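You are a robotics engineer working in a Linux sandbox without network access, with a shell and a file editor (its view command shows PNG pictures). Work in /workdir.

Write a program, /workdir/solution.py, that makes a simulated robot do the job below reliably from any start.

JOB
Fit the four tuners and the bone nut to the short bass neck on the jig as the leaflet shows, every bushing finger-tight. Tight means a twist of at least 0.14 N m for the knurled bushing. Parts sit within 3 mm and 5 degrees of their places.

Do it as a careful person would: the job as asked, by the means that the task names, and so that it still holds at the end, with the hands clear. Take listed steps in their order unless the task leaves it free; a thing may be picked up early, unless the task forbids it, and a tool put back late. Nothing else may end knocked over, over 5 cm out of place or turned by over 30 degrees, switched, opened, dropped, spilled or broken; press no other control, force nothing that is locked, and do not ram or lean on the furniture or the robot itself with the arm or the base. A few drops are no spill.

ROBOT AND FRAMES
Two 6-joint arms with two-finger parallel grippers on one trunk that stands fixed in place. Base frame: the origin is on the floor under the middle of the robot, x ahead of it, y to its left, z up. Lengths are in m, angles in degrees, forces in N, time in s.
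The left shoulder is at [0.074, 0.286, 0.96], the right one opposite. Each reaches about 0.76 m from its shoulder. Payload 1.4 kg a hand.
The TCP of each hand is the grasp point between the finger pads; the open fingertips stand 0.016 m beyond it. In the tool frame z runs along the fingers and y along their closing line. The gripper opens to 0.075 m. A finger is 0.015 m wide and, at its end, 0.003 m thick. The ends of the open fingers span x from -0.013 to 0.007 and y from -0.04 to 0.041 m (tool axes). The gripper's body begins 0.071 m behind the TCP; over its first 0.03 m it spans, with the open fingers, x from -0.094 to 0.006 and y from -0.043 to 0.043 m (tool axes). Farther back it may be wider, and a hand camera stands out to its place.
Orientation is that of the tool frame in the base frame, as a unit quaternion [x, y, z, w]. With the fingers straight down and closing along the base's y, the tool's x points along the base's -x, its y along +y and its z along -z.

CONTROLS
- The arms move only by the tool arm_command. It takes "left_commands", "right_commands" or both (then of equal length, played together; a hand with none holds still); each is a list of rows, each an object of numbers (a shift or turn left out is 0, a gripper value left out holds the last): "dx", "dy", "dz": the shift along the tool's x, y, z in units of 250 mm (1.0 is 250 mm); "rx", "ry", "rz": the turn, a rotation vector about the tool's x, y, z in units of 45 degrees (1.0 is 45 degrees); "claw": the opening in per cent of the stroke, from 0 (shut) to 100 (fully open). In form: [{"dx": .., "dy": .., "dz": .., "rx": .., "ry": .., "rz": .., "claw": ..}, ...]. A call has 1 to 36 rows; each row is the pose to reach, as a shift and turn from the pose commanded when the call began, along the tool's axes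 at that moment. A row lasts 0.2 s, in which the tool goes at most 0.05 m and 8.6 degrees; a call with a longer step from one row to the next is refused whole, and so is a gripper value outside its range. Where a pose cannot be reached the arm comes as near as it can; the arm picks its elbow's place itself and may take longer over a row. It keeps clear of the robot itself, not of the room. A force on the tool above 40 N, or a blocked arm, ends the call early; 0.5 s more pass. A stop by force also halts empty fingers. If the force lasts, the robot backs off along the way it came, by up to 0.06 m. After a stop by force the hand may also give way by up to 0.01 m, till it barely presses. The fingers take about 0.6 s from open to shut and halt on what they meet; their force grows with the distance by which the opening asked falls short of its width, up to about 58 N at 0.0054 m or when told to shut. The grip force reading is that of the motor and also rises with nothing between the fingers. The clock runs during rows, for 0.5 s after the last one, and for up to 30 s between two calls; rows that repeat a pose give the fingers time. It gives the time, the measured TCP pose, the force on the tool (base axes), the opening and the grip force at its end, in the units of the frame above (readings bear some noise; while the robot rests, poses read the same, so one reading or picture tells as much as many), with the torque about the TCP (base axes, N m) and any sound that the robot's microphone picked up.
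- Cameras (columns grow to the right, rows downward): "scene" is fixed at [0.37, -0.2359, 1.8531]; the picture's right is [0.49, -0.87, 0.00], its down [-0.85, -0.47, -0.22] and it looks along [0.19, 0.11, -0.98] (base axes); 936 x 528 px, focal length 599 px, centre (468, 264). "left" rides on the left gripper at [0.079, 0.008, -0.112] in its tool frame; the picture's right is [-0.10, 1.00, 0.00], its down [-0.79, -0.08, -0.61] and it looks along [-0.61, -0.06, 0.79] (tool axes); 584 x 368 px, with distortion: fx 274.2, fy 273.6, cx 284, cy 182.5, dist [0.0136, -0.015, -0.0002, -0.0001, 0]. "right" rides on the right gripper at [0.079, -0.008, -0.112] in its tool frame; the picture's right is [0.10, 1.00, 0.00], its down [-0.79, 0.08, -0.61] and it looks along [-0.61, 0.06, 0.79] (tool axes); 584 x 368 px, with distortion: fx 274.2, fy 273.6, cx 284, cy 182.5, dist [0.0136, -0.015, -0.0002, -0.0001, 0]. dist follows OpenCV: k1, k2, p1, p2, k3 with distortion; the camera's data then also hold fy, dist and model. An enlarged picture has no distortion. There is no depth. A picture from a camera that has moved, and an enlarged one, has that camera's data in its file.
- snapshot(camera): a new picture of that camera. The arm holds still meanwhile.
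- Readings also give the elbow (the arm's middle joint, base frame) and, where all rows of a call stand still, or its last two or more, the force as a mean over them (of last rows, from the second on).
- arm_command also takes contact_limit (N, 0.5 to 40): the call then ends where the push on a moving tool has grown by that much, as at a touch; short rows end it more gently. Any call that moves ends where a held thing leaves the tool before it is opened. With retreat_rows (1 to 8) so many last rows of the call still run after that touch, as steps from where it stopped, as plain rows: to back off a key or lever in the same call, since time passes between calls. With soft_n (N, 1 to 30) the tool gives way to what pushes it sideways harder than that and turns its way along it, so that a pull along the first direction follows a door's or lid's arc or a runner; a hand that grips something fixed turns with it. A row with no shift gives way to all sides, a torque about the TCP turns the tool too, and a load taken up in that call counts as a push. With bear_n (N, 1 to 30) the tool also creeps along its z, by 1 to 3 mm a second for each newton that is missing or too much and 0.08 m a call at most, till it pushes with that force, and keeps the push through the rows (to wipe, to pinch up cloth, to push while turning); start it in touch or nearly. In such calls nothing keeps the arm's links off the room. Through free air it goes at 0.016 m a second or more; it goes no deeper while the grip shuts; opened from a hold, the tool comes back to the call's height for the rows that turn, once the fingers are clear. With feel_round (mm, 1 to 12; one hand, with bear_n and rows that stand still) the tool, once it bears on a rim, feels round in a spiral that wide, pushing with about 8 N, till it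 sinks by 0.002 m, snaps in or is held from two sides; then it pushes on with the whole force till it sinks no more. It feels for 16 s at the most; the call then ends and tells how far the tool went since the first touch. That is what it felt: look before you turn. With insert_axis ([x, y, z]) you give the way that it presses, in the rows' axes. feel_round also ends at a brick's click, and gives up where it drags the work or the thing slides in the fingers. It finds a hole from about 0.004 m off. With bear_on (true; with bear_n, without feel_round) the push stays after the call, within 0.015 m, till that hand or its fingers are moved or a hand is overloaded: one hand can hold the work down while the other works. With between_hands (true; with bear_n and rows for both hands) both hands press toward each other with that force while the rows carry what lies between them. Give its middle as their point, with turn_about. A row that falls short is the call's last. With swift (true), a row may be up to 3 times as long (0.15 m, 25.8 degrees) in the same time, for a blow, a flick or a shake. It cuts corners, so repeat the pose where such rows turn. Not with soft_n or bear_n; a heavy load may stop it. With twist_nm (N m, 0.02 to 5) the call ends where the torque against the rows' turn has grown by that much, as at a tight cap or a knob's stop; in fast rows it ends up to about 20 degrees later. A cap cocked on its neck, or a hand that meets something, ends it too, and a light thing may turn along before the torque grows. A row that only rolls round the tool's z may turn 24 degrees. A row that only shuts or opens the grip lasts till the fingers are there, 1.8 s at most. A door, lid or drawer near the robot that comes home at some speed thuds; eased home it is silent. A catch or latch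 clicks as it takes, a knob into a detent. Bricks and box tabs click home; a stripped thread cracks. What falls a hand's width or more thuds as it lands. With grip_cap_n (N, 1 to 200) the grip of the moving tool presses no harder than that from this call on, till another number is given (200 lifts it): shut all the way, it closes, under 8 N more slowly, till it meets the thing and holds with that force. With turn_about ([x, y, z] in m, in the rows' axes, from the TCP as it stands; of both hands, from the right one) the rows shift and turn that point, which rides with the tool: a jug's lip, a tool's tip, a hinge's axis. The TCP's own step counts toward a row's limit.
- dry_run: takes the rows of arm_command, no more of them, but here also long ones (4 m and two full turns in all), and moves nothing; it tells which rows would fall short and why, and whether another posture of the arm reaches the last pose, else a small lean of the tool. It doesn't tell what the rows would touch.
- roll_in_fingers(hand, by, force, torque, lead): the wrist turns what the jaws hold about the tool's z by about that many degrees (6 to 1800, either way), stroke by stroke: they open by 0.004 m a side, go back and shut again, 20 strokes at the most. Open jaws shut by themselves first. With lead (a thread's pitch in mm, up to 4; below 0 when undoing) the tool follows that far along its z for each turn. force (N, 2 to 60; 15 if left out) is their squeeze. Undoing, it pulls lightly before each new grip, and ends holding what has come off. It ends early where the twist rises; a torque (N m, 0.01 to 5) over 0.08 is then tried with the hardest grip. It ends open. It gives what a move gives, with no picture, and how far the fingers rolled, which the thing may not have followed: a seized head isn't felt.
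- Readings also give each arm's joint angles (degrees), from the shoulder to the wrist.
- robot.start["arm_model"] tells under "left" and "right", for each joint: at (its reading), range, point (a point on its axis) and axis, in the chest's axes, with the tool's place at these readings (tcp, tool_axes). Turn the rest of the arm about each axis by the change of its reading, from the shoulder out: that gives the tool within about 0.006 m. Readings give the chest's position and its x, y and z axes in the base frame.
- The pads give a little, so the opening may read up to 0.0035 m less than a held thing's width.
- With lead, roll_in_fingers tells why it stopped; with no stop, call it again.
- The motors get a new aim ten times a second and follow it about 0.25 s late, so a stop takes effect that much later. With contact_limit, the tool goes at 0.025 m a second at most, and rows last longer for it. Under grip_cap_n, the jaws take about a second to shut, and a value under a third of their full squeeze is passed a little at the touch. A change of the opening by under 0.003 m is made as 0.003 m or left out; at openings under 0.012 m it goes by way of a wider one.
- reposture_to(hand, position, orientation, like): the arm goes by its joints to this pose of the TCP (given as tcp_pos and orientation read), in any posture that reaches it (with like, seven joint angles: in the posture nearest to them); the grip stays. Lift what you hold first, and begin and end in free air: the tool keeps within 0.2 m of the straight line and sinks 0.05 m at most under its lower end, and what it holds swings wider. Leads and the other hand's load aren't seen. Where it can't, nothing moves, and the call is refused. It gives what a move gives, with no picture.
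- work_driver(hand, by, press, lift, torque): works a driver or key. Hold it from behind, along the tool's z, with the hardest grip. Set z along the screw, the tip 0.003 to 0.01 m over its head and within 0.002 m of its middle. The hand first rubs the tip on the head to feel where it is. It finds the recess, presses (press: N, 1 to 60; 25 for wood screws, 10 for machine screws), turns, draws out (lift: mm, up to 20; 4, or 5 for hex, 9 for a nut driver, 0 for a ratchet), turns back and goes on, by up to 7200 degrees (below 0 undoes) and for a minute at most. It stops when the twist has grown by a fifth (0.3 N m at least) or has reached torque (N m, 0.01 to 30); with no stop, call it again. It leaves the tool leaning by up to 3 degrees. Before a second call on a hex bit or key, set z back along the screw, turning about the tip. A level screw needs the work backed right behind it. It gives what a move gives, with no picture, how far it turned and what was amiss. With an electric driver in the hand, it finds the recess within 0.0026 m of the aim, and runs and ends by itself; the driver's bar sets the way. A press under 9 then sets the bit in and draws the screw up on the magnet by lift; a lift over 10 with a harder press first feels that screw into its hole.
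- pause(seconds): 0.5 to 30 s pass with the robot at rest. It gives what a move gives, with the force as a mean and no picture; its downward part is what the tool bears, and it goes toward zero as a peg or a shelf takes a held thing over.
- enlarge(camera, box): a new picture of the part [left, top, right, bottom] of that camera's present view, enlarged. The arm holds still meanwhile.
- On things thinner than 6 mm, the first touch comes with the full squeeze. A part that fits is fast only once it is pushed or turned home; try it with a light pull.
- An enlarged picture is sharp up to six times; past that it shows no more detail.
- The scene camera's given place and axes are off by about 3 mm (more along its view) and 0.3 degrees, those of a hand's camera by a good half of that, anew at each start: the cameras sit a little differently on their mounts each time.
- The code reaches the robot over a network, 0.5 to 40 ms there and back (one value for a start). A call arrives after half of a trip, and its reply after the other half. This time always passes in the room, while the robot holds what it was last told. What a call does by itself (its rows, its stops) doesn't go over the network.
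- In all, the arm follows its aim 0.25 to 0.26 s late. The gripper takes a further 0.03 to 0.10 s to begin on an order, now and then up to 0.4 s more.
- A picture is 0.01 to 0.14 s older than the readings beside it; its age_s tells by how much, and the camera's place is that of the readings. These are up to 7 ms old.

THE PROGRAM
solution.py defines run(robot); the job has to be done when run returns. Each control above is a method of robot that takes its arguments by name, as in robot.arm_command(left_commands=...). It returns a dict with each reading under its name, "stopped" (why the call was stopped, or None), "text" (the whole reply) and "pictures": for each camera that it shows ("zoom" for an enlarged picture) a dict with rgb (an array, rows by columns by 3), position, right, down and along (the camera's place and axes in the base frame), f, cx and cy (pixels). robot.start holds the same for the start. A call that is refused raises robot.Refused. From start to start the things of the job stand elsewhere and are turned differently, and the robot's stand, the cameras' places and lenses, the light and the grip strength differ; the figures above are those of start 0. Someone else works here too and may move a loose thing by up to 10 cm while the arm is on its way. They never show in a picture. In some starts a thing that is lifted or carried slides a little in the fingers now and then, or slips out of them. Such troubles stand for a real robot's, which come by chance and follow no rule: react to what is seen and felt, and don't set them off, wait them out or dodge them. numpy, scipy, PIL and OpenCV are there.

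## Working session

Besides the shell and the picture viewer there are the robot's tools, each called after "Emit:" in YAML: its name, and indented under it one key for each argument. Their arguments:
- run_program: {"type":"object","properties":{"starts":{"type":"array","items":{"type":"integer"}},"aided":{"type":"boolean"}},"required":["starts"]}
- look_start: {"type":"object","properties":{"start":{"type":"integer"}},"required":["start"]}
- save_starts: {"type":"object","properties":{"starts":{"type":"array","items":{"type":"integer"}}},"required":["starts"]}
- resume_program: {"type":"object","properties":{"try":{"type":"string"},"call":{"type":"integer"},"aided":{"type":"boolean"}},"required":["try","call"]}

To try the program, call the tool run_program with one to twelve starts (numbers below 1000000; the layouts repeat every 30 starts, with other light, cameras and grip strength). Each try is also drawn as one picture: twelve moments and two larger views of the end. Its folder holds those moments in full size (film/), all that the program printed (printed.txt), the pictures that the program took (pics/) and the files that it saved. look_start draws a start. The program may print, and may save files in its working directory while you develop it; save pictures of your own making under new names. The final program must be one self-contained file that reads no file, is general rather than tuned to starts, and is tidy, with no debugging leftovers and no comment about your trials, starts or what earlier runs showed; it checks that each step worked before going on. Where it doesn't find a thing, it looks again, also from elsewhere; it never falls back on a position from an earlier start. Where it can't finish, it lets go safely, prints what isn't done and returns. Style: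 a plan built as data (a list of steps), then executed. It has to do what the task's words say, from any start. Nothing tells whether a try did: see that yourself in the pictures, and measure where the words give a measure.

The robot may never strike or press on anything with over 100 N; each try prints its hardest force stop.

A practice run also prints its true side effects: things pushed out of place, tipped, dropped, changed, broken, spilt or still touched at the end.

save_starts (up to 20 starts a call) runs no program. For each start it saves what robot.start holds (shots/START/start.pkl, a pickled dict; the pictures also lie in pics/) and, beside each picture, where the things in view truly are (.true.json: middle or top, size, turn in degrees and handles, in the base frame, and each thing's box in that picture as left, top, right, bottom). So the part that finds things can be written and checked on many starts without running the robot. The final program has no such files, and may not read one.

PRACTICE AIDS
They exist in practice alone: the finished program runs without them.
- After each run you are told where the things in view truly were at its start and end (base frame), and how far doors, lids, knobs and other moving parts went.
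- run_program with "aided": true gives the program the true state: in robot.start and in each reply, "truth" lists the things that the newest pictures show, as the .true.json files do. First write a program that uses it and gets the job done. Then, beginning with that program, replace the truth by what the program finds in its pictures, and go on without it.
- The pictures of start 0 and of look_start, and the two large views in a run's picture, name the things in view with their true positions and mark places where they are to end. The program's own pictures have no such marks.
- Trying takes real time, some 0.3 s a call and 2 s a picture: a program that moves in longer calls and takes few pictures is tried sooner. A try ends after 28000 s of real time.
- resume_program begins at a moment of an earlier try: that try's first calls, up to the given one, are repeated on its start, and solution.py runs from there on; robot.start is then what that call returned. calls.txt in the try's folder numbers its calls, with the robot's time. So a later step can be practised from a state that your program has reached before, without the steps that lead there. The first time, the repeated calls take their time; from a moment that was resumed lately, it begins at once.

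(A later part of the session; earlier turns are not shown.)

```bash
cd /workdir; cat src/65_neck.py src/70_rings.py src/90_plan.py
```

```text
# ---------------------------------------------------------------- the neck

NECK_MIDDLE = np.array([NECK_AXIS - 1, -297.0, 16.0]) * MM
HEAD_MIDDLE = np.array([0.0, -1.5 * PITCH, HEAD_BACK]) * MM
HEEL_SIDE = np.array([NECK_AXIS - half_width(-510), -510.0, 0.0]) * MM
FINGERTIP = np.array([-5.9, 0.0, 14.3]) * MM
OVER_TIPS, OVER_THREADS = ((BOARD + top - CORK_TOP - HEAD_BACK) * MM for top in (POST_TOP, THREAD_TOP))


def neck_pinch(y, cant, lean):
    """The hand's pose on the neck, in its frame, and the width between the pads (mm).

    The closing line is canted, so that the far pad bears on the fretboard's edge and the near
    pad under the round back; the hand leans along the neck.
    """
    c, s = np.cos(cant * DEG), np.sin(cant * DEG)
    width = half_width(y) * c + (FRETBOARD - SLOT_FLOOR) * s + np.hypot(half_width(y) * c, 22 * s)
    edge = shift((NECK_AXIS + half_width(y)) * MM, y * MM, FRETBOARD * MM) @ turn("y", -cant)
    depth = 6 + 0.4 * max(0, 20 - cant)
    return edge @ shift(-width / 2 * MM) @ pinch(np.copysign(90, lean), abs(lean), -depth), width


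def neck_over(goal, height, roll=0.0, pitch=0.0):
    """The neck with its head that high over its goal, and rolled and pitched about the head."""
    return goal @ shift(*HEAD_MIDDLE) @ shift(z=height) @ turn("y", -roll) @ turn("x", pitch) @ shift(*-HEAD_MIDDLE)


def neck_leg(cell, neck, goal):
    """The best grip for the neck; where the arm falls short, the neck is carried rolled a little."""
    around, own = cell.relief(0.003, neck), Relief([neck], 0.004)
    best = Leg(np.inf)
    for arm, y, cant, lean in itertools.product(cell.arms, range(-330, -265, 15), range(0, 29, 2), range(-45, 50, 10)):
        grip, width = neck_pinch(y, cant, lean)
        hand, skin = neck.pose @ grip, hand_skin(round(width + 10) * MM)
        cost = ((y - NECK_MIDDLE[1] / MM) / 30) ** 2 + (cant / 22) ** 2 + (lean / 50) ** 2
        if cost > best.cost or cost + strain(arm, hand) >= best.cost:
            continue
        if around.headroom(apply(hand, skin)) < MM or own.headroom(apply(hand, skin[skin[:, 2] < -0.05])) < MM:
            continue
        cost += strain(arm, hand) + strain(arm, shift(z=0.07) @ hand)
        for roll in range(0, 15, 2):
            hands = [neck_over(goal, height, roll) @ grip for height in (OVER_TIPS + 0.01, OVER_THREADS * (roll > 2))]
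            total = cost + (roll / 6) ** 2 + sum(strain(arm, hand) for hand in hands) / 2
            if total < best.cost and around.headroom(apply(hands[1], skin)) > MM:
                best = Leg(total, arm, Hold(width - 0.5, width + 12, width + 14, 200), grip, goal, roll)
    if best.cost == np.inf:
        raise Setback("no arm can take the neck to the jig")
    return best


def take_neck(cell, neck, leg):
    arm, inward = leg.arm, leg.grip[:3, 2] * [1, 0, 1]

    def short_of_grip(distance):
        return neck.pose @ shift(*(-distance * inward / np.linalg.norm(inward))) @ leg.grip

    cell.travel(arm, arm.solve(short_of_grip(0.05)), width=leg.hold.opening * MM)
    if cell.refit(arm, [cell.look(arm)], [neck], spread(1, 0, 0, 0.2)) < 0.3:
        raise Setback("the neck is not where it was")
    arm.line(short_of_grip(0.025))
    arm.settle(short_of_grip(0.025), spread(2, 3, 2, 2))
    arm.line(short_of_grip(0.003))
    cell.look(arm)
    arm.settle(short_of_grip(0), spread(1.5, 1, 1.5, 1.2))
    arm.fingers(0, 6, grip_cap_n=200)
    if abs(arm.width / MM - leg.hold.width + 1) > 4:
        raise Setback("the fingers missed the neck")
    cell.loose.remove(neck)
    arm.hold(neck, MASS["neck"], NECK_MIDDLE)


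def inspect_neck(cell, arm, sigma=spread(1, 1.5, 1, 0.4)):
    """Looks how the neck lies in the fingers, and tells how high its head is over its seat."""
    views = [cell.look(arm, list(cell.fitted.values())), cell.close_up(apply(arm.held.pose, HEAD_MIDDLE))]
    if cell.refit(arm, views, [arm.held], sigma) < 0.3:
        raise Setback("the neck is not seen in the fingers")
    return apply(arm.held.pose, HEAD_MIDDLE)[2] - BENCH - (CORK_TOP + HEAD_BACK) * MM


def thread_neck(cell, arm, leg):
    """Starts the head's holes on the four posts."""
    for _ in range(4):
        for wider in (1, 1.1, 1.2, 1.4, 1.6):
            inspect_neck(cell, arm)
            entry = neck_over(leg.goal, OVER_TIPS - 0.003, leg.tilt, 1.0) @ inverse(arm.grip)
            if not arm.settle(entry, wider * spread(0.9, 5, 1.5, 0.5), apply(arm.grip, HEAD_MIDDLE), 0.013, 5):
                break
        arm.press(apply(arm.held.pose, HEAD_MIDDLE)[2] - apply(entry @ arm.grip, HEAD_MIDDLE)[2] + 0.01)
        depth = OVER_TIPS - inspect_neck(cell, arm)
        if 0.001 < depth < 0.006:
            arm.bear(0.006)
            depth = OVER_TIPS - inspect_neck(cell, arm)
        if depth > 0.005:
            return
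        arm.rise(0.02)
    raise Setback("the neck does not go over the posts")


def leave_neck(cell, arm, leg):
    """Opens the fingers and draws them off the neck the way they came."""
    inward = arm.pose()[:3, 2] * [1, 0, 1]
    neck = let_go(arm, leg.hold.release)
    neck.pose = leg.goal
    cell.loose.append(neck)
    arm.line(shift(*(-0.05 * inward / np.linalg.norm(inward))) @ arm.pose())


def fit_neck(cell, index):
    goal = seat(cell, "neck", index)
    neck = cell.loose_parts("neck", goal)[0]
    leg = neck_leg(cell, neck, goal)
    if not cell.take_turn(leg.arm):
        leg = neck_leg(cell, neck, goal)
        cell.take_turn(leg.arm)
    arm, lying = leg.arm, neck.pose
    take_neck(cell, neck, leg)
    for height in (0.025, CORK_TOP * MM + OVER_TIPS + 0.02):
        arm.line(shift(z=height) @ lying @ inverse(arm.grip))
        inspect_neck(cell, arm, spread(2, 3, 3, 1))
    arm.line(neck_over(goal, OVER_TIPS + 0.022, leg.tilt, 1.0) @ inverse(arm.grip))
    thread_neck(cell, arm, leg)
    if leg.tilt <= 2:
        arm.rise(-inspect_neck(cell, arm), pace=0.2)
        inspect_neck(cell, arm)
    leave_neck(cell, arm, leg)
    if not check_seat(cell, "neck", index):
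        raise Setback("the neck does not sit in its place")


def heel_lag(cell, neck, goal):
    """Looks from above how the neck is turned about its head, and tells how far the heel is short of its place."""
    heel, head = apply(goal, HEEL_SIDE), apply(goal, HEAD_MIDDLE)
    view = cell.clear_view(heel, cell.jig, [neck, GROUND])
    moves = grid(head, np.eye(3), (0, 0, 0, 0, 0, 1.5 * DEG), (0.1 * DEG,) * 6)
    fit = best_fit([view], [Thing("neck", goal)], [cell.jig, GROUND], head, spread(0.5, 0, 0, 1), moves, 2.5)
    if fit.quality < 0.3:
        raise Setback("the heel is not to be seen")
    neck.pose = fit.move @ goal
    return (heel - apply(neck.pose, HEEL_SIDE)) @ goal[:3, 0]


def push_heel(cell, goal):
    """Pushes the heel with shut fingers, ever harder, till their tip is where its side belongs."""
    arm, relief, forward = cell.arms[1], cell.relief(0.003), goal[:3, 0]

    def cost(hand):
        blocked = relief.headroom(apply(hand, hand_skin(0))) < 0.005
        return np.inf if blocked else strain(arm, shift(*0.03 * forward) @ hand)

    side = goal @ shift(*HEEL_SIDE)
    hand = min((side @ pinch(yaw, lean, 8, 28) for lean in LEANS[11:] for yaw in (0, 12, -12, 24, -24)), key=cost)
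    if cost(hand) == np.inf:
        raise Setback("the hand does not get to the heel")
    cell.take_turn(arm)
    cell.travel(arm, arm.lifted(arm.solve(hand), 0.03), width=0)
    cell.look(arm)
    arm.line(hand)
    cell.look(arm)
    for push in np.arange(0.008, 0.036, 0.002):
        arm.follow([arm.solve(shift(*push * forward) @ hand)], pace=0.2)
        if apply(inverse(goal) @ arm.pose(), FINGERTIP)[0] > HEEL_SIDE[0] - 1.5 * MM:
            break
    withdraw(arm)


def align_neck(cell, index):
    """The posts leave the heel some play, and both the release and the tightening draw it toward the robot."""
    neck, goal = cell.fitted["neck", index], seat(cell, "neck", index)
    if heel_lag(cell, neck, goal) > 0.003:
        push_heel(cell, goal)
        if heel_lag(cell, neck, goal) > 0.0055:
            raise Setback("the neck stays askew on the jig")
    neck.pose = goal
# ---------------------------------------------------------------- washers, bushings and the nut

KNURL = HOLDS["bushing"][0]

# The twist that counts as tight, and the most that the joints' friction adds to its reading (N m).
TIGHT, FRICTION = 0.14, 0.1


def thread_on(cell, kind, index, lift):
    """Takes a ring, lowers it over a post to that far above its seat and lets it go."""
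    goal = shift(z=lift) @ seat(cell, kind, index)
    arm, leg = fetch(cell, kind, goal)
    tips, threads = (BENCH + height * MM - goal[2, 3] for height in (TIPS, THREADS))
    insert(cell, arm, leg, tips, 0.006, spread(0.9, 3.5, 2.5, 4))
    arm.rise(-over_goal(arm, leg) - 0.002)
    if not has_sunk(cell, arm, leg, threads + 0.004):
        raise Setback(f"the {kind} does not go down its post")
    leave_fitted(cell, leg, index, 0.03)


def fit_washer(cell, index):
    thread_on(cell, "washer", index, 0.005)


def fit_bushing(cell, index):
    thread_on(cell, "bushing", index, 0)


def sweep(cell, arm, bushing, home):
    """The lean and the headings of the widest clockwise swing round a bushing; it has to begin at ease."""
    costs = np.roll(Planner(cell, bushing).costs(arm, home, KNURL, KNURL.release), len(YAWS) // 2, 0)
    swings = [(0, 0, 0, 0)]
    for (lean, *_), column in zip(KNURL.grips, costs.T):
        for free, run in itertools.groupby(zip(YAWS[::-1] - 180, column[::-1]), lambda entry: entry[1] < 3.5):
            run = np.array(list(itertools.dropwhile(lambda entry: entry[1] > 2.7, run)))
            if free and len(run):
                swings.append((len(run) - run[:, 1].mean(), lean, run[0, 0], run[-1, 0]))
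    return max(swings)


class Spanner:
    """Turns a bushing stroke by stroke, with the leaning hand swinging round the post."""

    def __init__(self, cell, index):
        self.cell, self.bushing, self.trim = cell, cell.fitted["bushing", index], np.zeros(3)
        self.home = seat(cell, "washer", index) @ shift(z=WASHER_THICK * MM)
        swings = {arm: sweep(cell, arm, self.bushing, self.home) for arm in cell.arms}
        self.arm = max(swings, key=swings.get)
        _, lean, first, last = swings[self.arm]
        self.angle = first - last
        if self.angle < 30:
            raise Setback("no arm has room to turn the bushing")
        # The more the hand leans, the less its pads reach past the knurl, so the further forward they go.
        yaws = np.linspace(first, last, int(self.angle / 7.2) + 2)
        self.grips = [pinch(yaw, lean, KNURL.corners[0], (45 - lean) / 7) for yaw in yaws]
        self.prod = pinch((first + last) / 2, min(lean, 48), 0)

    @property
    def height(self):
        """How high the bushing stands over the washer."""
        return self.bushing.place[2] - self.home[2, 3]

    def look(self):
        anchors = [thing for thing in self.cell.fitted.values() if thing is not self.bushing]
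        view = self.cell.look(self.arm, anchors)
        others = anchors + hand_parts(self.arm.pose(), self.arm.width) + [GROUND]
        guesses = [Thing("bushing", shift(z=z) @ self.home) for z in np.arange(0, 0.0075, MM)]
        fits = {guess: Fit([view], [guess], others, guess.place, spread(0.6, 2, 0.3, 0), (3, 1.5)) for guess in guesses}
        best = max(fits, key=lambda guess: fits[guess].quality)
        if fits[best].quality > 0.35:
            self.bushing.pose = shift(z=best.moved(fits[best].move).place[2] - self.home[2, 3]) @ self.home

    def swing(self, grips, trim=(0, 0, 0), **options):
        self.arm.follow([self.arm.solve(shift(*trim) @ self.bushing.pose @ grip) for grip in grips], **options)

    def straddle(self):
        """Lowers the open fingers round the bushing, in the middle of the swing."""
        arm, grip = self.arm, self.grips[len(self.grips) // 2]
        self.cell.take_turn(arm)
        self.cell.travel(arm, arm.lifted(arm.solve(self.bushing.pose @ grip), 0.028), width=KNURL.release * MM)
        self.look()
        arm.settle(shift(z=0.028) @ self.bushing.pose @ grip, spread(2.5, 10, 2, 3))
        arm.rise(apply(self.bushing.pose @ grip, PAD)[2] + 0.002 - apply(arm.pose(), PAD)[2])

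    def lift_off(self):
        self.arm.fingers(KNURL.release * MM)
        self.arm.rise(0.028)
        self.arm.find_aim()

    def swing_back(self):
        """Opens and goes back to the first grip; each miss there trims the swings that follow."""
        turns = [np.linalg.norm(gap(self.bushing.pose @ grip, self.arm.pose())[3:]) for grip in self.grips]
        grips = self.grips[max(np.argmin(turns) - 1, 0)::-1]
        for _ in range(5):
            self.swing(grips, self.trim, width=KNURL.release * MM, wait=2)
            self.look()
            miss = self.arm.miss(self.bushing.pose @ self.grips[0], PAD)[0][:3]
            near = np.abs(miss).max() < 0.003
            self.trim = np.clip(self.trim + (0.4 if near else 0.8) * miss, -0.01, 0.01)
            if near:
                return
            grips = self.grips[1:3] + self.grips[3::-1]
        raise Setback("the fingers do not get round the bushing")

    def level_neck(self):
        """Presses the head's near side down; a bushing that springs from the fingers can leave it raised."""
        spot = self.cell.jig.pose @ shift(-30 * MM, -1.5 * PITCH * MM, FACE * MM)
        self.cell.travel(self.arm, self.arm.lifted(self.arm.solve(spot @ self.prod), 0.02))
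        self.arm.press(0.02, 0.035)
        self.arm.rise(0.03)

    def stroke(self, force, length=None):
        """Swings clockwise with that grip; tells the twist felt at the end, or None if the fingers came off."""
        arm, hard = self.arm, force > KNURL.force
        self.swing_back()
        if hard:
            arm.settle(self.bushing.pose @ self.grips[0], spread(1.1, 0.9, 3, 4), tries=5)
        with contextlib.suppress(Halt):
            self.swing(self.grips[1:length], (0, 0, -MM * hard), width=(KNURL.width - 7) * MM, wait=3, grip_cap_n=force)
            if -2.5 < arm.width / MM - KNURL.width < 0.7:
                return arm.moment[2] + np.cross(arm.pose()[:3, 3] - self.bushing.place, arm.force)[2]
        self.lift_off()
        self.level_neck()
        self.straddle()
        return None

    def is_tight(self):
        """Short strokes with the hardest grip, till the bushing has twice borne the twist or runs freely."""
        twists = []
        for length in (5, 4, 3) * 3:
            twists.append(self.stroke(200, length) or TIGHT)
            if sum(twist > TIGHT + FRICTION for twist in twists) == 2:
                return True
            if max(twists) < 1.25 * FRICTION:
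                break
        return False


def tighten(cell, index):
    """Runs a bushing down with long, light strokes and makes it tight with short, hard ones."""
    spanner, tight = Spanner(cell, index), False
    spanner.straddle()
    for _ in range(6 + int(3000 / spanner.angle)):
        free = spanner.stroke(KNURL.force) is not None
        spanner.bushing.pose = shift(z=-min(spanner.angle / 360 * MM, max(spanner.height, 0))) @ spanner.bushing.pose
        tight = (spanner.height < 0.3 * MM or not free) and spanner.is_tight()
        if tight:
            break
    spanner.lift_off()
    spanner.look()
    if not tight or spanner.height > 1.2 * MM:
        raise Setback("the bushing is not tight on its washer")


def fit_nut(cell, index):
    depth, tolerance = (FRETBOARD - SLOT_FLOOR) * MM, np.array([1.0 * MM, 0.4 * MM, 3.5 * MM, 2 * DEG, 2 * DEG, DEG])
    arm, leg = fetch(cell, "nut", seat(cell, "nut", index))
    insert(cell, arm, leg, depth, depth, tolerance, NUT_GROPING)
    leave_fitted(cell, leg, index, 0.02)
# ---------------------------------------------------------------- the plan

Step = collections.namedtuple("Step", "name action index fits")
POSTS = range(4)
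PLAN = ([Step(f"tuner {i + 1} in its pocket", fit_tuner, i, "tuner") for i in POSTS]
        + [Step("the neck over the posts", fit_neck, 0, "neck"), Step("the neck in line", align_neck, 0, None)]
        + [Step(f"washer {i + 1} on its post", fit_washer, i, "washer") for i in POSTS]
        + [step for i in POSTS for step in (Step(f"bushing {i + 1} on its post", fit_bushing, i, "bushing"),
                                            Step(f"bushing {i + 1} tight", tighten, i, None))]
        + [Step("the neck still in line", align_neck, 0, None), Step("the nut in its slot", fit_nut, 0, "nut")])
TRIES = 6


def stand_down(cell, arm):
    """Frees a hand after a setback: what it still holds goes back where it came from."""
    if arm.aim is not None and arm.holding():
        set_down(cell, arm, arm.taken_from)
    elif arm.aim is not None and np.abs(arm.q - FOLDED).max() > 5:
        let_go(arm, min(arm.width / MM + 12, STROKE / MM))
        withdraw(arm)
    if arm.aim is not None:
        arm.find_aim()
    cell.park(arm)


def take_stock(cell, step):
    """Frees the hands and looks for everything anew, first in the seat that the step is to fill."""
    for arm in cell.arms:
        stand_down(cell, arm)
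    cell.loose = []
    if cell.fitted and step.fits:
        check_seat(cell, step.fits, step.index)
    cell.survey(step.fits if cell.fitted else None)
    for _ in range(3):
        for part in [part for part in cell.loose if part.kind in TIPPED]:
            stand_up(cell, part)
            cell.loose.pop()
            cell.survey(step.fits)


def carry_out(cell, step):
    """Does a step, and tries again after a setback."""
    for attempt in range(TRIES):
        try:
            if attempt or not cell.fitted:
                take_stock(cell, step)
            if (step.fits, step.index) not in cell.fitted:
                step.action(cell, step.index)
            return True
        except (Setback, cell.robot.Refused) as trouble:
            print(f"{step.name}: {trouble}")
    return False


def run(robot):
    cell = Cell(robot)
    left = list(itertools.dropwhile(lambda step: carry_out(cell, step), PLAN))
    for arm in cell.arms:
        with contextlib.suppress(Setback, robot.Refused):
            stand_down(cell, arm)
    print("Not done: " + "; ".join(step.name for step in left) if left else "The job is done.")
```

```bash
cd /workdir; cat src/50_grips.py; cat dev/e19.py; cat dev/dbg.py
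```

```text
# ---------------------------------------------------------------- choosing how to take a part

YAW_STEP = 6
YAWS, LEANS = np.arange(0, 360, YAW_STEP), np.arange(0, 66, 4)


def pinch(yaw, lean, corner, back=0.0):
    """The hand's pose in a part's frame, with the pads on its upright axis, or back from it."""
    height = corner + 4 * (np.sin(lean * DEG) + np.cos(lean * DEG))
    return turn("z", yaw) @ hand_pose((-back * MM, 0, height * MM), 0, lean) @ shift(*-PAD)


@dataclasses.dataclass
class Hold:
    """A way to hold a part; lengths are in mm."""
    width: float            # between the pads
    opening: float          # of the fingers on their way to it
    release: float          # of the fingers as they leave it in its place; 0 if it cannot be fitted so
    force: float            # of the grip
    corners: tuple = ()     # heights of the fingers' lowest corner above its base
    tilt: float = 0.0       # how far it may lean when it is fitted
    yaws: tuple = tuple(YAWS)
    backs: tuple = (0.0,)   # how far the pads may stay back from its axis
    leans: tuple = tuple(LEANS)

    @property
    def squares(self):
        """Whether the pads meet flat faces, and so turn the part square to them."""
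        return len(self.yaws) < len(YAWS)

    @property
    def flush(self):
        """Whether the fingers have to come down on what the part lies on."""
        return 0 < self.corners[0] < 1

    @property
    def grips(self):
        return np.array(list(itertools.product(self.leans, self.corners, self.backs)))


HOLDS = {
    "tuner": [Hold(11.8, 34, 30, 40, (20, 25))],
    "washer": [Hold(24.0, 50, 36, 20, (-3.5,), 16), Hold(24.0, 44, 36, 20, (0.6,), 16)],
    "bushing": [Hold(20.3, 40, 34, 20, (2.0,), 12)],
    "nut": [Hold(4.8, 24, 18, 30, (5.7, 7.0), 12, (0, 180)), Hold(38.0, 52, 0, 20, (1.2,), 0, (90, 270), (0, 4, 5))],
    **dict.fromkeys(TIPPED, [Hold(11.8, 34, 30, 40, (4,), 24, (180,), (3,), LEANS[6:]),
                             Hold(11.8, 34, 0, 40, (4,), 0, (0,), (-3,), LEANS[:7])]),
    "nut on its side": [Hold(38.0, 52, 52, 20, (0.6,), 12, (0, 180), (3.5,)),
                        Hold(NUT_HIGH, 26, 0, 20, (0.6,), 0, (90, 270), (0, 4))],
}
MASS = {"tuner": 0.06, "neck": 0.42}
PERIOD = {"tuner": 360, "nut": 180, **dict.fromkeys(TIPPED, 360)}


def strain(arm, hand):
    """The cost of a pose of the hand that takes the joints near their limits."""
    if room(joints_for(arm.side, hand)) < -14:
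        return np.inf
    q = arm.solve(hand, 1)
    if room(q) > 1:
        q[2] = CRANK + np.sqrt(max((q[2] - CRANK) ** 2 - max(arm.lost_bend(q), 0), 0))
    margins = np.minimum(q - LIMITS[0], LIMITS[1] - q)
    return np.sum((1 - margins / np.array([15, 15, 20, 15, 20, 15])).clip(0) ** 2 * 4) if room(q) > 1 else np.inf


@dataclasses.dataclass
class Leg:
    """One carry: the grip in the part's frame, where the part goes, and how much it then leans."""
    cost: float
    arm: Arm = None
    hold: Hold = None
    grip: np.ndarray = None
    goal: np.ndarray = None
    tilt: float = 0.0
    last: bool = True


class Planner:
    """Finds a grip with which an arm can take a part and fit it, or else a place to set it down first."""

    def __init__(self, cell, part):
        self.cell, self.part = cell, part
        self.reliefs = [cell.relief(margin, part) for margin in (0.002, 0.006, 0.012)]
        self.alike = range(0, len(YAWS), PERIOD.get(part.kind, YAW_STEP) // YAW_STEP)

    def costs(self, arm, pose, hold, opening):
        """The cost of each heading and grip of the hand for the part at that pose."""
        costs = np.full((len(YAWS), len(hold.grips)), np.inf)
        if np.linalg.norm((pose[:3, 3] - shoulder(arm.side))[:2]) > 0.77:
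            return costs
        opened, closed = hand_skin(opening * MM), hand_skin(hold.width * MM)
        for yaw, (j, (lean, corner, back)) in itertools.product(hold.yaws, enumerate(hold.grips)):
            hand = pose @ pinch(yaw, lean, corner, back)
            cost = strain(arm, hand)
            if cost < np.inf:
                points = apply(hand, opened)
                tight = [relief.headroom(points) < 0.5 * MM for relief in self.reliefs]
                blocked = tight[0] or self.reliefs[0].headroom(apply(hand, closed)) < 0.5 * MM
                cost += np.inf if blocked else 1.5 * tight[1] + 0.4 * tight[2] + self.cell.misgiving(hand)
                costs[yaw // YAW_STEP, j] = cost + 0.01 * lean + 0.1 * (corner - hold.corners[0] + back)
        return costs

    @staticmethod
    def pair(start, end, hold, tilt):
        """For each turn of the part between two tables: the least cost, and the entries that give it."""
        lean, corner, back = np.abs(hold.grips[:, None] - hold.grips).T
        change = np.where((lean <= tilt) & (corner + back == 0), 1.5 * lean / max(tilt, 1), np.inf)
        best = []
        for turned in range(len(YAWS)):
            total = start[:, :, None] + change + np.roll(end, -turned, 0)[:, None]
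            best.append((total.min(), *np.unravel_index(total.argmin(), total.shape)))
        return best

    def spots(self, *arms):
        """Free places on the bench, the likeliest for a handover between those arms first."""
        jig = self.cell.jig.place
        x, y = np.meshgrid(np.arange(-0.265, -0.07, 0.01) + jig[0], np.arange(-0.4, jig[1] + 0.13, 0.01))
        places = np.stack([x.ravel(), y.ravel(), np.full(x.size, BENCH)], 1)
        relief = self.reliefs[0]
        free = MM * cv2.distanceTransform(np.uint8(relief.heights == 0), cv2.DIST_L2, 3)[tuple(relief.cells(places).T)]
        rank = 0.1 * np.linalg.norm(places - self.part.place, axis=1) - free.clip(0, 0.045) + 9 * (free < 0.022)
        for arm in arms:
            rank += (np.linalg.norm((places - shoulder(arm.side))[:, :2], axis=1) - 0.48).clip(0)
        for _ in range(8):
            place = places[rank.argmin()]
            rank[np.linalg.norm(places - place, axis=1) < 0.05] = 99
            yield standing(*place[:2])

    def has_room(self, pose):
        return self.reliefs[1].headroom(Thing(self.part.kind, pose).skin()) > -MM

    def upright_goal(self):
        """Where a part that has fallen over can be stood up, with the most ways for the nearer arm to lean."""
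        arm, hold = self.cell.arms[int(self.part.place[1] < 0)], HOLDS[self.part.kind][0]
        tipped = inverse(TIPPED[self.part.kind])
        goals = [spot @ turn("z", yaw) @ tipped for spot in self.spots(arm) for yaw in YAWS[::3]]
        return min(goals, key=lambda goal: (not self.has_room(goal),
                                            self.costs(arm, goal, hold, hold.release).clip(0, 6).sum()))

    def direct(self, goal, hold, takes):
        """The best carry straight to the goal."""
        best = Leg(np.inf)
        for arm, take in zip(self.cell.arms, takes):
            pairs = self.pair(take, self.costs(arm, goal, hold, hold.release), hold, hold.tilt)
            for turned in self.alike:
                cost, i, j, k = pairs[turned]
                if cost < best.cost:
                    best = Leg(cost, arm, hold, pinch(YAWS[i], *hold.grips[j]), goal @ turn("z", YAWS[turned]),
                               hold.grips[k, 0] - hold.grips[j, 0])
        return best

    def staged(self, goal, hold, takes, best):
        """A carry to a place on the bench from which the part can be fitted, if that beats the best so far."""
        arms, then = self.cell.arms, [other for other in HOLDS[self.part.kind] if other.release][-1]
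        fits = [self.costs(arm, goal, then, then.release) for arm in arms]
        first, second = (int(np.argmin([table.min() for table in tables])) for tables in (takes, fits))
        least = takes[first].min() + fits[second].min() + 3.0
        for spot in self.spots(arms[first], arms[second]):
            if best.cost <= least + 1.2:
                break
            down = self.costs(arms[first], spot, dataclasses.replace(hold, yaws=YAWS), hold.opening)
            up = self.costs(arms[second], spot, dataclasses.replace(then, yaws=YAWS), then.opening)
            back = np.array(self.pair(fits[second], up, then, then.tilt))[:, 0]
            for turned, (cost, i, j, _) in enumerate(self.pair(takes[first], down, hold, 0)):
                cost += np.roll(back, -turned)[self.alike].min() + 3.0
                pose = spot @ turn("z", YAWS[turned])
                if cost < best.cost and self.has_room(pose):
                    best = Leg(cost, arms[first], hold, pinch(YAWS[i], *hold.grips[j]), pose, 0, False)
        return best

    def leg(self, goal):
        """The next carry that brings the part toward its goal; its cost is infinite if there is none."""
        for hold in HOLDS[self.part.kind]:
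            takes = [self.costs(arm, self.part.pose, hold, hold.opening) for arm in self.cell.arms]
            best = self.direct(goal, hold, takes) if hold.release else Leg(np.inf)
            if best.cost > 4.2:
                best = self.staged(goal, hold, takes, best)
            if best.cost < np.inf:
                break
        return best
def truth(tag):
    if os.getcwd().startswith("/tmp/mock"): return
    SPY.snapshot(camera="scene")
    T = SPY.truth["things"] if isinstance(SPY.truth, dict) else SPY.truth
    P("TRUE", tag, [(t["centre"], t["tilt"]) for t in T if "neck" in t["name"]], [(t["tilt"], t["centre"][0], t["centre"][2]) for t in T if t["name"] == "bass tuner"])
_lag, _follow = heel_lag, Arm.follow
def heel_lag(cell, neck, goal):
    r = _lag(cell, neck, goal); P("HEEL lag %.1f q %.2f n %d" % (r / MM, LASTFIT[0].quality, LASTFIT[0].count)); truth("lag")
    if os.getcwd().startswith("/tmp/mock"): return 0.004
    return r
_push = push_heel
def push_heel(cell, goal):
    def follow(self, path, **k):
        _follow(self, path, **k)
        P("  tip", self.name, (apply(inverse(goal) @ self.pose(), FINGERTIP) - HEEL_SIDE) / MM, "lean %.0f yaw %.0f" % (180 - slant(self.pose()), np.arctan2(-self.pose()[0, 1], self.pose()[1, 1]) / DEG), "F", self.force)
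    Arm.follow = follow
    try: _push(cell, goal)
    finally: Arm.follow = _follow
def run(robot):
    global FINGERTIP, HEEL_SIDE
    cell = begin(robot)
    try:
        for step in PLAN[:6]:
            if not carry_out(cell, step): break
        else:
            neck, goal = cell.fitted["neck", 0], seat(cell, "neck", 0)
            P("AGAIN"); heel_lag(cell, neck, goal); push_heel(cell, goal); heel_lag(cell, neck, goal)
            P("OVER"); FINGERTIP = FINGERTIP - (0, 0, 0.015)
            push_heel(cell, goal); heel_lag(cell, neck, goal)
            P("HEAD"); keep, HEEL_SIDE = HEEL_SIDE, np.array([-46.3, -15, -1]) * MM; cell.arms.reverse()
            try: push_heel(cell, goal)
            finally: HEEL_SIDE = keep; cell.arms.reverse()
            heel_lag(cell, neck, goal)
    except Exception:
        traceback.print_exc()
    for arm in cell.arms:
        with contextlib.suppress(Setback, SPY.Refused): stand_down(cell, arm)
    dump()
import pickle, time, copy, os, traceback
np.set_printoptions(linewidth=200, suppress=True, precision=1)
LOG = []
class Spy:
    def __init__(s, robot):
        s.r, s.n, s.t, s.truth, s.start, s.Refused, s.last = robot, 0, 0.0, None, robot.start, robot.Refused, robot.start
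    def __getattr__(s, name):
        def call(**k):
            s.n += 1
            r = getattr(s.r, name)(**k)
            if "time_s" in r: s.t = r["time_s"]; s.last = r
            if r.get("truth"): s.truth = r["truth"]
            t = r.get("text", "")
            if r.get("stopped") or "sound" in t.lower() or "heard" in t.lower():
                P("  !", r.get("stopped"), [l for l in t.split("\n") if "sound" in l.lower() or "heard" in l.lower()])
            return r
        return call
SPY = None
def P(*a):
    print("[%d %.0fs]" % (SPY.n, SPY.t), *a, flush=True, file=OUT)
OUT = None
def six(g): return np.r_[g[:3] / MM, g[3:] / DEG]
def pack(view):
    return dict(jpg=cv2.imencode(".jpg", view.rgb, [1, 95])[1], pose=view.pose.copy(), focal=view.focal, centre=view.centre, bend=view.bend)
def state(cell):
    ids = {id(t): k for k, t in cell.fitted.items()}
    return dict(scene_error=cell.scene_error.copy(), loose=[(t.kind, t.pose.copy()) for t in cell.loose], fitted={k: t.pose.copy() for k, t in cell.fitted.items()},
        arms=[dict({k: copy.deepcopy(v) for k, v in a.__dict__.items() if k not in ("robot", "held")}, held=a.held and a.held.kind) for a in cell.arms])
def restore(cell, st):
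    cell.loose = [Thing(*t) for t in st["loose"]]; cell.scene_error = st.get("scene_error", np.eye(4))
    cell.fitted = {k: Thing(k[0], p) for k, p in st["fitted"].items()}
    for a, d in zip(cell.arms, st["arms"]):
        a.__dict__.update(copy.deepcopy(d)); a.adrift = d.get("adrift", False)
        if a.held: a.held = Thing(a.held, a.pose() @ a.grip)
def note(cell, tag, arm=None, view=None, **k):
    LOG.append(dict(tag=tag, n=SPY.n, t=SPY.t, arm=arm and arm.name, view=view and pack(view), state=state(cell), truth=SPY.truth, **k))
SENDS = []
def dump(): pickle.dump(LOG, open("log.pkl", "wb")); pickle.dump(SENDS, open("sends.pkl", "wb"))
_send = Arm.send
def send(self, aims, width=None, hold=2, pace=1.0, **k):
    import sys
    d = dict(n=SPY.n + 1, side=self.side, q0=self.q.copy(), r0=self.reading.copy(), aim0=self.aim.copy(), aims=np.array(aims), load=self.load, held=self.held and self.held.kind, by=[sys._getframe(i).f_code.co_name for i in (1, 2, 3)], bias=self.bias.copy(), pace=pace, hold=hold)
    try: _send(self, aims, width, hold, pace, **k)
    except Halt:
        P("  HALT", SPY.last["text"].replace("\n", " | ")[:int(os.environ.get("HL", 260))]); raise
    SENDS.append(dict(d, q1=self.q.copy(), r1=self.reading.copy(), t=SPY.t, width=self.width, force=SPY.last[self.name + "_ft_force"], moment=SPY.last[self.name + "_moment"]))
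Arm.send = send
def resume(robot, table):
    """table: [(run, call)]; picks the entry whose joint readings match the start."""
    cell = begin(robot)
    if os.getcwd().startswith("/tmp/mock"): return None
    import glob
    best = None
    for run, n in table:
        L = pickle.load(open(glob.glob("/workdir/runs/%s*/log.pkl" % run)[0], "rb")); e = [e for e in L if e["n"] == n][-1]
        d = max(np.abs(d["reading"] - a.reading).max() for d, a in zip(e["state"]["arms"], cell.arms)) + abs(e["t"] - robot.start["time_s"])
        if best is None or d < best[0]: best = d, run, n, e
    d, run, n, e = best
    restore(cell, e.get("after", e["state"])); SPY.n = n
    for a in cell.arms: a.read(robot.start)
    cell.scene = View(robot.snapshot(camera="scene")["pictures"]["scene"]); SPY.n += 1
    P("resumed", run, n, "off %.2f" % d); return cell
_look, _refit, _close_up, _settle, _learn = Cell.look, Cell.refit, Cell.close_up, Arm.settle, Arm.learn
_Fit = Fit.__init__
LASTFIT = []
def fit_init(self, *a, **k):
    _Fit(self, *a, **k); LASTFIT[:] = [self]
Fit.__init__ = fit_init
def look(self, arm, *a, **k):
    before, t0, hv = arm.pose() , time.process_time(), self.hand_view
    seen = []
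    self.hand_view = lambda arm: seen.append(hv(arm)) or seen[0]
    try:
        view = _look(self, arm, *a, **k)
    finally:
        del self.hand_view
        f = LASTFIT[0]
        P("look", arm.name[0], six(gap(arm.pose(), before)), "q %.2f n %d cpu %.1f" % (f.quality, f.count, time.process_time() - t0), "el %.0f/%.0f c %.0f" % (arm.reading[2], arm.q[2], (arm.errors[TOOL_SHIFT] - arm.offset_slope @ arm.errors[:6])[0] / MM))
        note(self, "look", arm, seen[0])
    return view
def refit(self, arm, views, things, *a, **k):
    thing = things[0]; before = thing.pose
    q = _refit(self, arm, views, things, *a, **k)
    P(" refit", thing.kind, six(gap(thing.pose, before)), "q %.2f n %d" % (q, LASTFIT[0].count), "at", (apply(inverse(self.jig.pose), thing.place)) / MM)
    if LOG and LOG[-1]["n"] == SPY.n: LOG[-1]["after"] = state(self)
    return q
def close_up(self, place):
    view = _close_up(self, place); note(self, "zoom", None, view); return view
def settle(self, target, tolerance, point=PAD, hover=None, tries=TRIMS):
    m = self.miss(target, point, hover)[0]
    n = _settle(self, target, tolerance, point, hover, tries)
    P(" settle", six(m), *(("->", six(self.miss(target, point, hover)[0]), n, "steps", "FAILED" * (n == tries)) if n else ()))
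    return n
Cell.look, Cell.refit, Cell.close_up, Arm.settle = look, refit, close_up, settle
def begin(robot):
    global SPY, OUT
    SPY = Spy(robot); OUT = None if os.getcwd().startswith("/tmp/mock") else open("log.txt", "w")
    return Cell(SPY)
_leg, _fingers, _press = Planner.leg, Arm.fingers, Arm.press
def leg(self, goal):
    t0 = time.process_time(); l = _leg(self, goal)
    if l.cost == np.inf: P("LEG none", self.part.kind, self.part.place, slant(self.part.pose)); return l
    def d(T): return "%.0f,%.0f y%.0f l%.0f" % (T[0, 3] / MM, T[1, 3] / MM, np.arctan2(-T[0, 1], T[1, 1]) / DEG, 180 - slant(T))
    P("LEG", self.part.kind, l.arm.name, d(self.part.pose @ l.grip), "->", d(l.goal @ l.grip), "w", l.hold.width, "tilt", l.tilt, "last" if l.last else "stage", "cost %.1f cpu %.1f" % (l.cost, time.process_time() - t0))
    return l
def fingers(self, width, *a, **k):
    self.mock_width = MOCKW[0]
    _fingers(self, width, *a, **k); P(" fingers %.1f -> %.1f  %.0f N" % (width / MM, self.width / MM, SPY.last[self.name + "_grip_force"]))
def press(arm, *a, **k):
    b = arm.pose(); _press(arm, *a, **k); P(" press", six(gap(arm.pose(), b)), "of %.1f" % (a[0] / MM), "F", SPY.last[arm.name + "_ft_force"], "part", arm.held and (arm.held.place - [0, 0, BENCH]) / MM)
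MOCKW = [0]
_take = take
def take(cell, part, leg):
    MOCKW[0] = leg.hold.width * MM
    return _take(cell, part, leg)
Planner.leg, Arm.fingers, Arm.press = leg, fingers, press

_neck_leg = neck_leg
def neck_leg(cell, neck, goal):
    t0 = time.process_time(); l = _neck_leg(cell, neck, goal); g = l.grip; MOCKW[0] = l.hold.width * MM
    P("LEG neck", l.arm.name, "y %.0f cant %.0f lean %.0f roll %d width %.1f cost %.1f cpu %.1f" % (apply(g, PAD)[1] / MM, np.arctan2(g[0, 2], -g[2, 2]) / DEG, np.arcsin(g[1, 2]) / DEG, l.tilt, l.hold.width, l.cost, time.process_time() - t0))
    return l
_inspect_neck = inspect_neck
def inspect_neck(cell, arm, *a):
    h = _inspect_neck(cell, arm, *a)
    seat = cell.jig.pose @ shift(z=CORK_TOP * MM) @ shift(*HEAD_MIDDLE)
    P("  head", six(gap(arm.held.pose @ shift(*HEAD_MIDDLE), seat)), "w %.1f" % (arm.width / MM), "F", SPY.last[arm.name + "_ft_force"], "lag", arm.aim - arm.reading)
    return h

_stroke, _straddle, _back = Spanner.stroke, Spanner.straddle, Spanner.swing_back
def straddle(self):
    MOCKW[0] = self.arm.mock_width = 0.02
    g = self.grips
    P("SWEEP", self.arm.name, "lean %.0f yaw %.0f..%.0f" % (180 - slant(g[0]), *[np.arctan2(-T[0, 1], T[1, 1]) / DEG for T in (g[0], g[-1])]))
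    _straddle(self)
def swing_back(self):
    n = SPY.n; _back(self); self.m0 = six(self.arm.miss(self.bushing.pose @ self.grips[0], PAD)[0])[:3], (SPY.n - n) // 2
def stroke(self, force, length=None):
    arm = self.arm
    r = _stroke(self, force, length)
    P("STROKE f%d" % force, "short" if length else "long", "w %.1f" % (arm.width / MM), "start", *self.m0, "trim", self.trim / MM, "end", six(arm.miss(self.bushing.pose @ self.grips[:length][-1], PAD)[0])[:3], "h %.1f" % (self.height / MM), "twist", r and "%.2f" % r)
    if os.getcwd().startswith("/tmp/mock") and force == 200 and self.height < 1e-4: return 0.3
    return r
Spanner.stroke, Spanner.straddle, Spanner.swing_back = stroke, straddle, swing_back
_carry_out, _survey, _run = carry_out, Cell.survey, run
def print(*a, flush=False, file=None):
    import builtins
    if file is None and OUT is not None: P("PRINT", *a)
    builtins.print(*a, flush=flush, file=file)
def carry_out(cell, step):
    P("STEP", step.name); note(cell, "step", step=step.name)
    r = _carry_out(cell, step); dump(); return r
def survey(self, *a):
    try: _survey(self, *a)
    finally: P("SURVEY", collections.Counter(t.kind for t in self.loose).most_common())
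Cell.survey = survey
_panorama = Cell.panorama
def panorama(self):
    v = _panorama(self); note(self, "panorama", None, v); return v
Cell.panorama = panorama
_cs, _acc = check_seat, accept
def check_seat(cell, kind, index):
    r = _cs(cell, kind, index); P("ABOVE", kind, r, "q %.2f n %d" % (LASTFIT[0].quality, LASTFIT[0].count)); return r
def accept(cell, part, index):
    g = six(gap(part.pose, seat(cell, part.kind, index))); r = _acc(cell, part, index); P(" accept", part.kind, g, r); return r
def run_from(cell, first=0, last=None, skip=()):
    try:
        left = list(itertools.dropwhile(lambda step: carry_out(cell, step), [s for s in PLAN[first:last] if s.action not in skip]))
        for arm in cell.arms:
            with contextlib.suppress(Setback, SPY.Refused): stand_down(cell, arm)
        P("LEFT", [s.name for s in left]); note(cell, "end")
    except Exception:
        traceback.print_exc()
    dump()
def run(robot):
    run_from(begin(robot))
```

```bash
cd /workdir; cat src/10_shapes.py | sed -n 1,267p; ls runs | tail -30
```

```text
# ---------------------------------------------------------------- shapes (in mm)

WALL, WOOD, CHERRY, CORK = (150, 135, 105), (175, 143, 97), (170, 110, 60), (160, 110, 62)
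MAPLE, ROSEWOOD, WALNUT = (212, 160, 66), (62, 50, 50), (95, 62, 48)
BLACK, GRAPHITE, SLATE, SHADOW = (28, 28, 28), (35, 35, 35), (55, 58, 60), (55, 35, 18)
BONE, BRASS, BRONZE = (240, 235, 212), (235, 190, 50), (150, 95, 20)
STEEL, SHINE, MIRROR = (185, 178, 162), (225, 222, 212), None


class Solid:
    """A convex piece of a thing: its face planes, its edges, points on its skin and its colour.

    traced tells which edges are looked for in pictures: "all", "upper" or "none".
    """

    def __init__(self, corners, colour, traced="all"):
        corners = np.asarray(corners, float) * MM
        hull = ConvexHull(corners)
        self.planes, face = np.unique(np.round(hull.equations, 7), axis=0, return_inverse=True)
        self.corners, self.colour = corners[hull.vertices], colour
        self.triangles = corners[hull.simplices]
        ends, faces = [], []
        for i, simplex in enumerate(hull.simplices):
            for k, j in enumerate(hull.neighbors[i]):
                underneath = min(self.planes[face[i], 2], self.planes[face[j], 2]) < -0.9
                wanted = traced == "all" or (traced == "upper" and not underneath)
                if i < j and face[i] != face[j] and wanted:
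                    a, b = corners[np.delete(simplex, k)]
                    cuts = np.linspace(a, b, int(np.linalg.norm(b - a) / 0.02) + 2)
                    ends += zip(cuts, cuts[1:])
                    faces += [(face[i], face[j])] * (len(cuts) - 1)
        self.ends, self.faces = np.reshape(ends, (-1, 2, 3)), np.array(faces, int).reshape(-1, 2)
        normals = self.planes[self.faces, :3]
        self.sharp = (normals[:, 0] * normals[:, 1]).sum(1) < 0.5

    @functools.lru_cache(None)
    def skin(self, spacing):
        points = [self.corners]
        for triangle in self.triangles:
            tip = np.linalg.norm(np.roll(triangle, 1, 0) - np.roll(triangle, -1, 0), axis=1).argmin()
            a, b, c = np.roll(triangle, -tip, 0)
            length = max(np.linalg.norm(b - a), np.linalg.norm(c - a))
            for share in np.linspace(0, 1, int(length / spacing) + 2)[1:]:
                count = int(share * np.linalg.norm(c - b) / spacing) + 2
                points.append(np.linspace(a + share * (b - a), a + share * (c - a), count))
        points = np.concatenate(points)
        return points[np.unique(np.round(points / (0.7 * spacing)), axis=0, return_index=True)[1]]


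def prism(outline, low, high, colour, traced="all"):
    return Solid([(x, y, z) for x, y in outline for z in (low, high)], colour, traced)


def box(xs, ys, zs, colour, traced="all"):
    return Solid(list(itertools.product(xs, ys, zs)), colour, traced)


def lathe(profile, colour, x=0.0, y=0.0, sides=24, traced="all"):
    """A round piece with an upright axis, from (diameter, height) pairs."""
    angles = np.arange(sides) * 2 * np.pi / sides
    return Solid([(x + d / 2 * np.cos(a), y + d / 2 * np.sin(a), z)
                  for d, z in profile for a in angles], colour, traced)


def spot(diameter, z, colour, x=0.0, y=0.0, sides=24):
    return lathe([(diameter, z), (diameter, z + 0.06)], colour, x, y, sides)


PITCH = 45.0
BOARD, RIM, CORK_TOP = 18.0, 25.0, 24.0
CASE, THREAD_TOP, POST_TOP = 14.0, 38.0, 52.0
HEAD_BACK, HEAD_FACE, SLOT_FLOOR, FRETBOARD = 8.0, 22.0, 24.0, 29.0
NECK_AXIS, SLOT, NECK_END = -12.0, -180.0, -554.5
RIDGE, SEAT_PITCH, WASHER_THICK, BUSHING_HIGH, NUT_HIGH = 15.0, 48.0, 2.0, 9.0, 10.5


def half_width(y):
    return 19.0 + 9.0 * (y - SLOT) / (NECK_END - SLOT)


def jig_shape():
    """The origin is on the bench under the first pocket; the pockets follow along -y."""
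    solids = [box((-52.2, 62.6), (40.0, -569.2), (0, BOARD), CHERRY),
              box((-47.0, 23.0), (-490.0, -549.5), (BOARD, CORK_TOP), CORK)]
    for x, y in itertools.product((-40.7, 50.6), (28.1, -560.3)):
        solids.append(lathe([(7.4, BOARD), (4.4, BOARD + 1.5)], STEEL, x, y, 12))
    for y in -PITCH * np.arange(4):
        high = (BOARD, RIM)
        solids.append(box((-19.5, -16.0), (y - 17.4, y + 17.4), high, SLATE))
        for side in (-1, 1):
            solids.append(box((-19.5, 19.5), (y + side * 13.5, y + side * 17.4), high, SLATE))
            solids.append(box((16.0, 19.5), (y + side * 5.5, y + side * 17.4), high, SLATE))
    return solids


def neck_shape():
    """The origin is under the first hole, level with the back of the heel."""
    def strip(start, end):
        return [(NECK_AXIS + side * half_width(y), y) for y in (start, end) for side in (-1, 1)]

    head = [(17.8, 23.8), (13.8, 27.8), (-15.9, 27.8), (-46.0, -9.9), (-52.0, -124.8),
            (-31.0, -172.0), (7.0, -172.0), (17.8, -150.0)]
    back = [(NECK_AXIS + half_width(y) * np.cos(a), y, SLOT_FLOOR - 22 * np.sin(a))
            for y in (-172.0, -470.0) for a in np.linspace(0, np.pi, 9)]
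    solids = [prism(head, HEAD_BACK, HEAD_FACE, MAPLE, "upper"),
              prism(strip(SLOT - 3, NECK_END), SLOT_FLOOR, FRETBOARD, ROSEWOOD),
              prism(strip(SLOT + 3, SLOT + 8), SLOT_FLOOR, FRETBOARD, ROSEWOOD),
              Solid(back, MAPLE, "none"),
              prism(strip(-470.0, NECK_END), 0, SLOT_FLOOR, MAPLE, "none")]
    solids += [spot(13.0, HEAD_FACE, SHADOW, 0, -PITCH * i) for i in range(4)]
    frets = SLOT - 583.2 * (1 - 0.5 ** (np.arange(18) / 12))
    solids += [spot(5.5, FRETBOARD, BONE, NECK_AXIS, frets[i - 1:i + 1].mean(), 12)
               for i in (3, 5, 7, 9, 12, 15, 17)]
    return solids


def tuner_shape(dull, key_colour):
    """The origin is under the post; the key points along x.  The lid shines, but for a dull margin."""
    def rounded(*corners):
        return [(sx * (15.0 - a), sy * (12.9 - b), z) for sx in (-1, 1) for sy in (-1, 1) for a, b, z in corners]

    key = [(x, side * y) for x, y in ((30.6, 5.9), (44.3, 14.7), (55.0, 9.8)) for side in (-1, 1)]
    return [Solid(rounded((2, 2, 0), (0, 2, 2), (2, 0, 2), (0, 2, CASE - 1.3), (2, 0, CASE - 1.3)), MIRROR),
            Solid(rounded((dull, 2, CASE - 1.3), (2, dull, CASE - 1.3), (2, 2, CASE)), SHINE),
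            Solid(rounded(*[(a, b, CASE - z) for a, b in ((-0.05, 2), (2, -0.05)) for z in (1.3, 3.5)]), STEEL, "none"),
            prism(key, 8.2, 11.7, key_colour, "upper"), box((15, 31), (-2.2, 2.2), (7.8, 12), STEEL, "none"),
            lathe([(11.8, CASE), (11.8, THREAD_TOP - 1.5), (9, THREAD_TOP)], MIRROR),
            lathe([(9, THREAD_TOP), (9, POST_TOP - 2.5), (6.2, POST_TOP)], MIRROR),
            spot(6.2, POST_TOP, STEEL, sides=16)]


def rest_shape():
    """The origin is on the bench under the first washer; the others follow along -y."""
    return [box((-21.8, 21.8), (24.5, -224.5), (0, 6), WALNUT),
            box((-3, 3), (21, -165), (6, RIDGE), WALNUT, "none"),
            box((-7, 7), (-186, -210), (6, 11), WALNUT, "none")]


def surroundings_shape():
    """What the hands keep out of, in the jig's frame: the leaflet behind it and the next workplace."""
    return [box((85, 400), (-1500, 600), (0, 250), WALL, "none"),
            box((-160, 400), (-1500, -940), (0, 200), WALL, "none"),
            box((-178, -106), (-896, -824), (0, 26), WALL, "none"),
            lathe([(48, 0), (48, 105)], WALL, -142, -860, 12, "none")]


def ring_shape(outer, high, colour):
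    return [lathe([(outer - 1.6, 0), (outer, 0.8), (outer, high - 0.6), (outer - 1, high - 0.1)], colour, sides=32)]


def finger_shape(side):
    """In tool axes, with the pad at y = 0; from its end back to the slide."""
    sections = [[(x, side * y, z) for x in (back, 6.0) for y in (0, thick)]
                for back, thick, z in ((-5.9, 2.9, 14.3), (-26.2, 7.5, -12.3), (-50.0, 26.1, -58.2))]
    return [Solid(sections[0] + sections[1], BLACK), Solid(sections[1] + sections[2], BLACK)]


SHAPES = {
    "jig": jig_shape(),
    "neck": neck_shape(),
    "tuner": tuner_shape(0.1, STEEL),
    "tuner from above": tuner_shape(1.7, MIRROR),
    "rest": rest_shape(),
    "washer": ring_shape(24, WASHER_THICK, GRAPHITE) + [spot(13.3, WASHER_THICK, WALNUT)],
    "bushing": ring_shape(20.3, BUSHING_HIGH, BRONZE) + [spot(19.8, BUSHING_HIGH - 0.1, BRASS),
                                                         spot(13.6, BUSHING_HIGH, (85, 62, 35))],
    "nut": [box((-19, 19), (-2.4, 2.4), (0, NUT_HIGH), BONE)],
    "bench": [box((-500, 700), (-1500, 1500), (-30, 0), WOOD, "none")],
    "surroundings": surroundings_shape(),
    "finger+": finger_shape(1),
    "finger-": finger_shape(-1),
    "palm": [box((-94, 6), (-48, 48), (-101, -58), BLACK, "none"),
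             box((-76, -12), (-32, 32), (-200, -101), BLACK, "none")],
    "camera": [box((62, 96), (-25, 25), (-132, -100), BLACK, "none"),
               box((-12, 70), (-6, 6), (-135, -112), BLACK, "none")],
}


def tip_over(name, down, height, shine=None):
    """Adds the shape of a part that lies with that direction down, and gives the pose of the part in it.

    The origin is under the part's axis at that height, and the top lies toward x.  Of a metal part,
    only the face that is turned up shines.
    """
    solids, up = SHAPES[name.split()[0]], -np.array(down) / np.linalg.norm(down)
    across, pose = np.cross(up, (0, 0, 1)) / np.hypot(*up[:2]), np.eye(4)
    pose[:3, :3] = np.cross(across, up), across, up
    pose[:3, 3] = -pose[0, 2] * height * MM, 0, -min((solid.corners @ up).min() for solid in solids)
    pieces = [(solid, MIRROR if shine else solid.colour) for solid in solids if len(solid.ends)]
    pieces += [(box(*shine, (1, CASE - 1), SHINE), SHINE)] if shine else []
    SHAPES[name] = [Solid(apply(pose, solid.corners) / MM, colour) for solid, colour in pieces]
    return pose


TIPPED = {name: tip_over(name, *how) for name, *how in (
    ("tuner on its left", (-0.03, 0.97, 0.23), 31, ((-14, 14), (-13, -12))),
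    ("tuner on its right", (-0.03, -0.97, 0.23), 31, ((-14, 14), (12, 13))),
    ("tuner on its back", (-0.96, 0, 0.28), 31, ((14.1, 15.1), (-12, 12))),
    ("nut on its side", (0, 1, 0), NUT_HIGH / 2))}


class Thing:
    """A shape at a pose."""

    def __init__(self, kind, pose):
        self.kind, self.pose, self.solids = kind, pose, SHAPES[kind]

    @property
    def place(self):
        return self.pose[:3, 3]

    def moved(self, move):
        return Thing(self.kind, move @ self.pose)

    def skin(self, spacing=0.004):
        return apply(self.pose, np.concatenate([solid.skin(spacing) for solid in self.solids]))


GROUND = Thing("bench", standing(0.6, 0))


def hand_parts(pose, width):
    return [Thing("finger+", pose @ shift(y=width / 2)), Thing("finger-", pose @ shift(y=-width / 2)),
            Thing("palm", pose)]


@functools.lru_cache(None)
def hand_skin(width):
    parts = hand_parts(np.eye(4), width) + [Thing("camera", np.eye(4))]
    return np.concatenate([part.skin(0.003 if "finger" in part.kind else 0.008) for part in parts])


class Relief:
    """How high the things stand over each square millimetre of the bench, with a margin round them."""

    CORNER, SIZE = np.array([0.0, -0.9]), np.array([1000, 1800])

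    def __init__(self, things, margin):
        heights = np.zeros(self.SIZE, np.float32)
        solids = [apply(thing.pose, solid.corners) for thing in things for solid in thing.solids]
        for corners in sorted(solids, key=lambda corners: corners[:, 2].max()):
            outline = cv2.convexHull(self.cells(corners)[:, ::-1].copy())
            cv2.fillConvexPoly(heights, outline, float(corners[:, 2].max() - BENCH))
        disc = cv2.getStructuringElement(cv2.MORPH_ELLIPSE, (2 * round(margin / MM) + 1,) * 2)
        self.heights = cv2.dilate(heights, disc)

    def cells(self, points):
        return np.clip(np.round((points[:, :2] - self.CORNER) / MM), 0, self.SIZE - 1).astype(np.int32)

    def under(self, points):
        return BENCH + self.heights[tuple(self.cells(points).T)].astype(float)

    def headroom(self, points):
        return (points[:, 2] - self.under(points)).min()

    def lay(self, thing):
        """The pose in which a thing with a flat base comes to rest at its place, level or leaning."""
        pose = standing(*thing.place[:2], heading(thing.pose))
        base = Thing(thing.kind, pose).skin(0.002)
        base = base[base[:, 2] < BENCH + MM]
        props = np.c_[base[:, :2] - pose[:2, 3], self.under(base) - BENCH]
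        planes = ConvexHull(np.vstack([props, (0, 0, -1)])).equations
        plane = min(planes[planes[:, 2] > 0.01], key=lambda plane: -plane[3] / plane[2])
        tilt = np.cross((0, 0, 1), plane[:3]) / np.sinc(np.arccos(min(plane[2], 1)) / np.pi)
        return motion(np.r_[0, 0, -plane[3] / plane[2], tilt], pose[:3, 3]) @ pose


046_start184
046_start185
046_start186
046_start187
046_start188
046_start189
047_start157
047_start162
047_start168
047_start190
047_start191
047_start193
047_start194
047_start195
047_start196
047_start197
047_start198
047_start199
048_start210
048_start211
048_start212
048_start213
048_start216
048_start218
048_start219
048_start222
048_start223
048_start224
048_start226
048_start228
```

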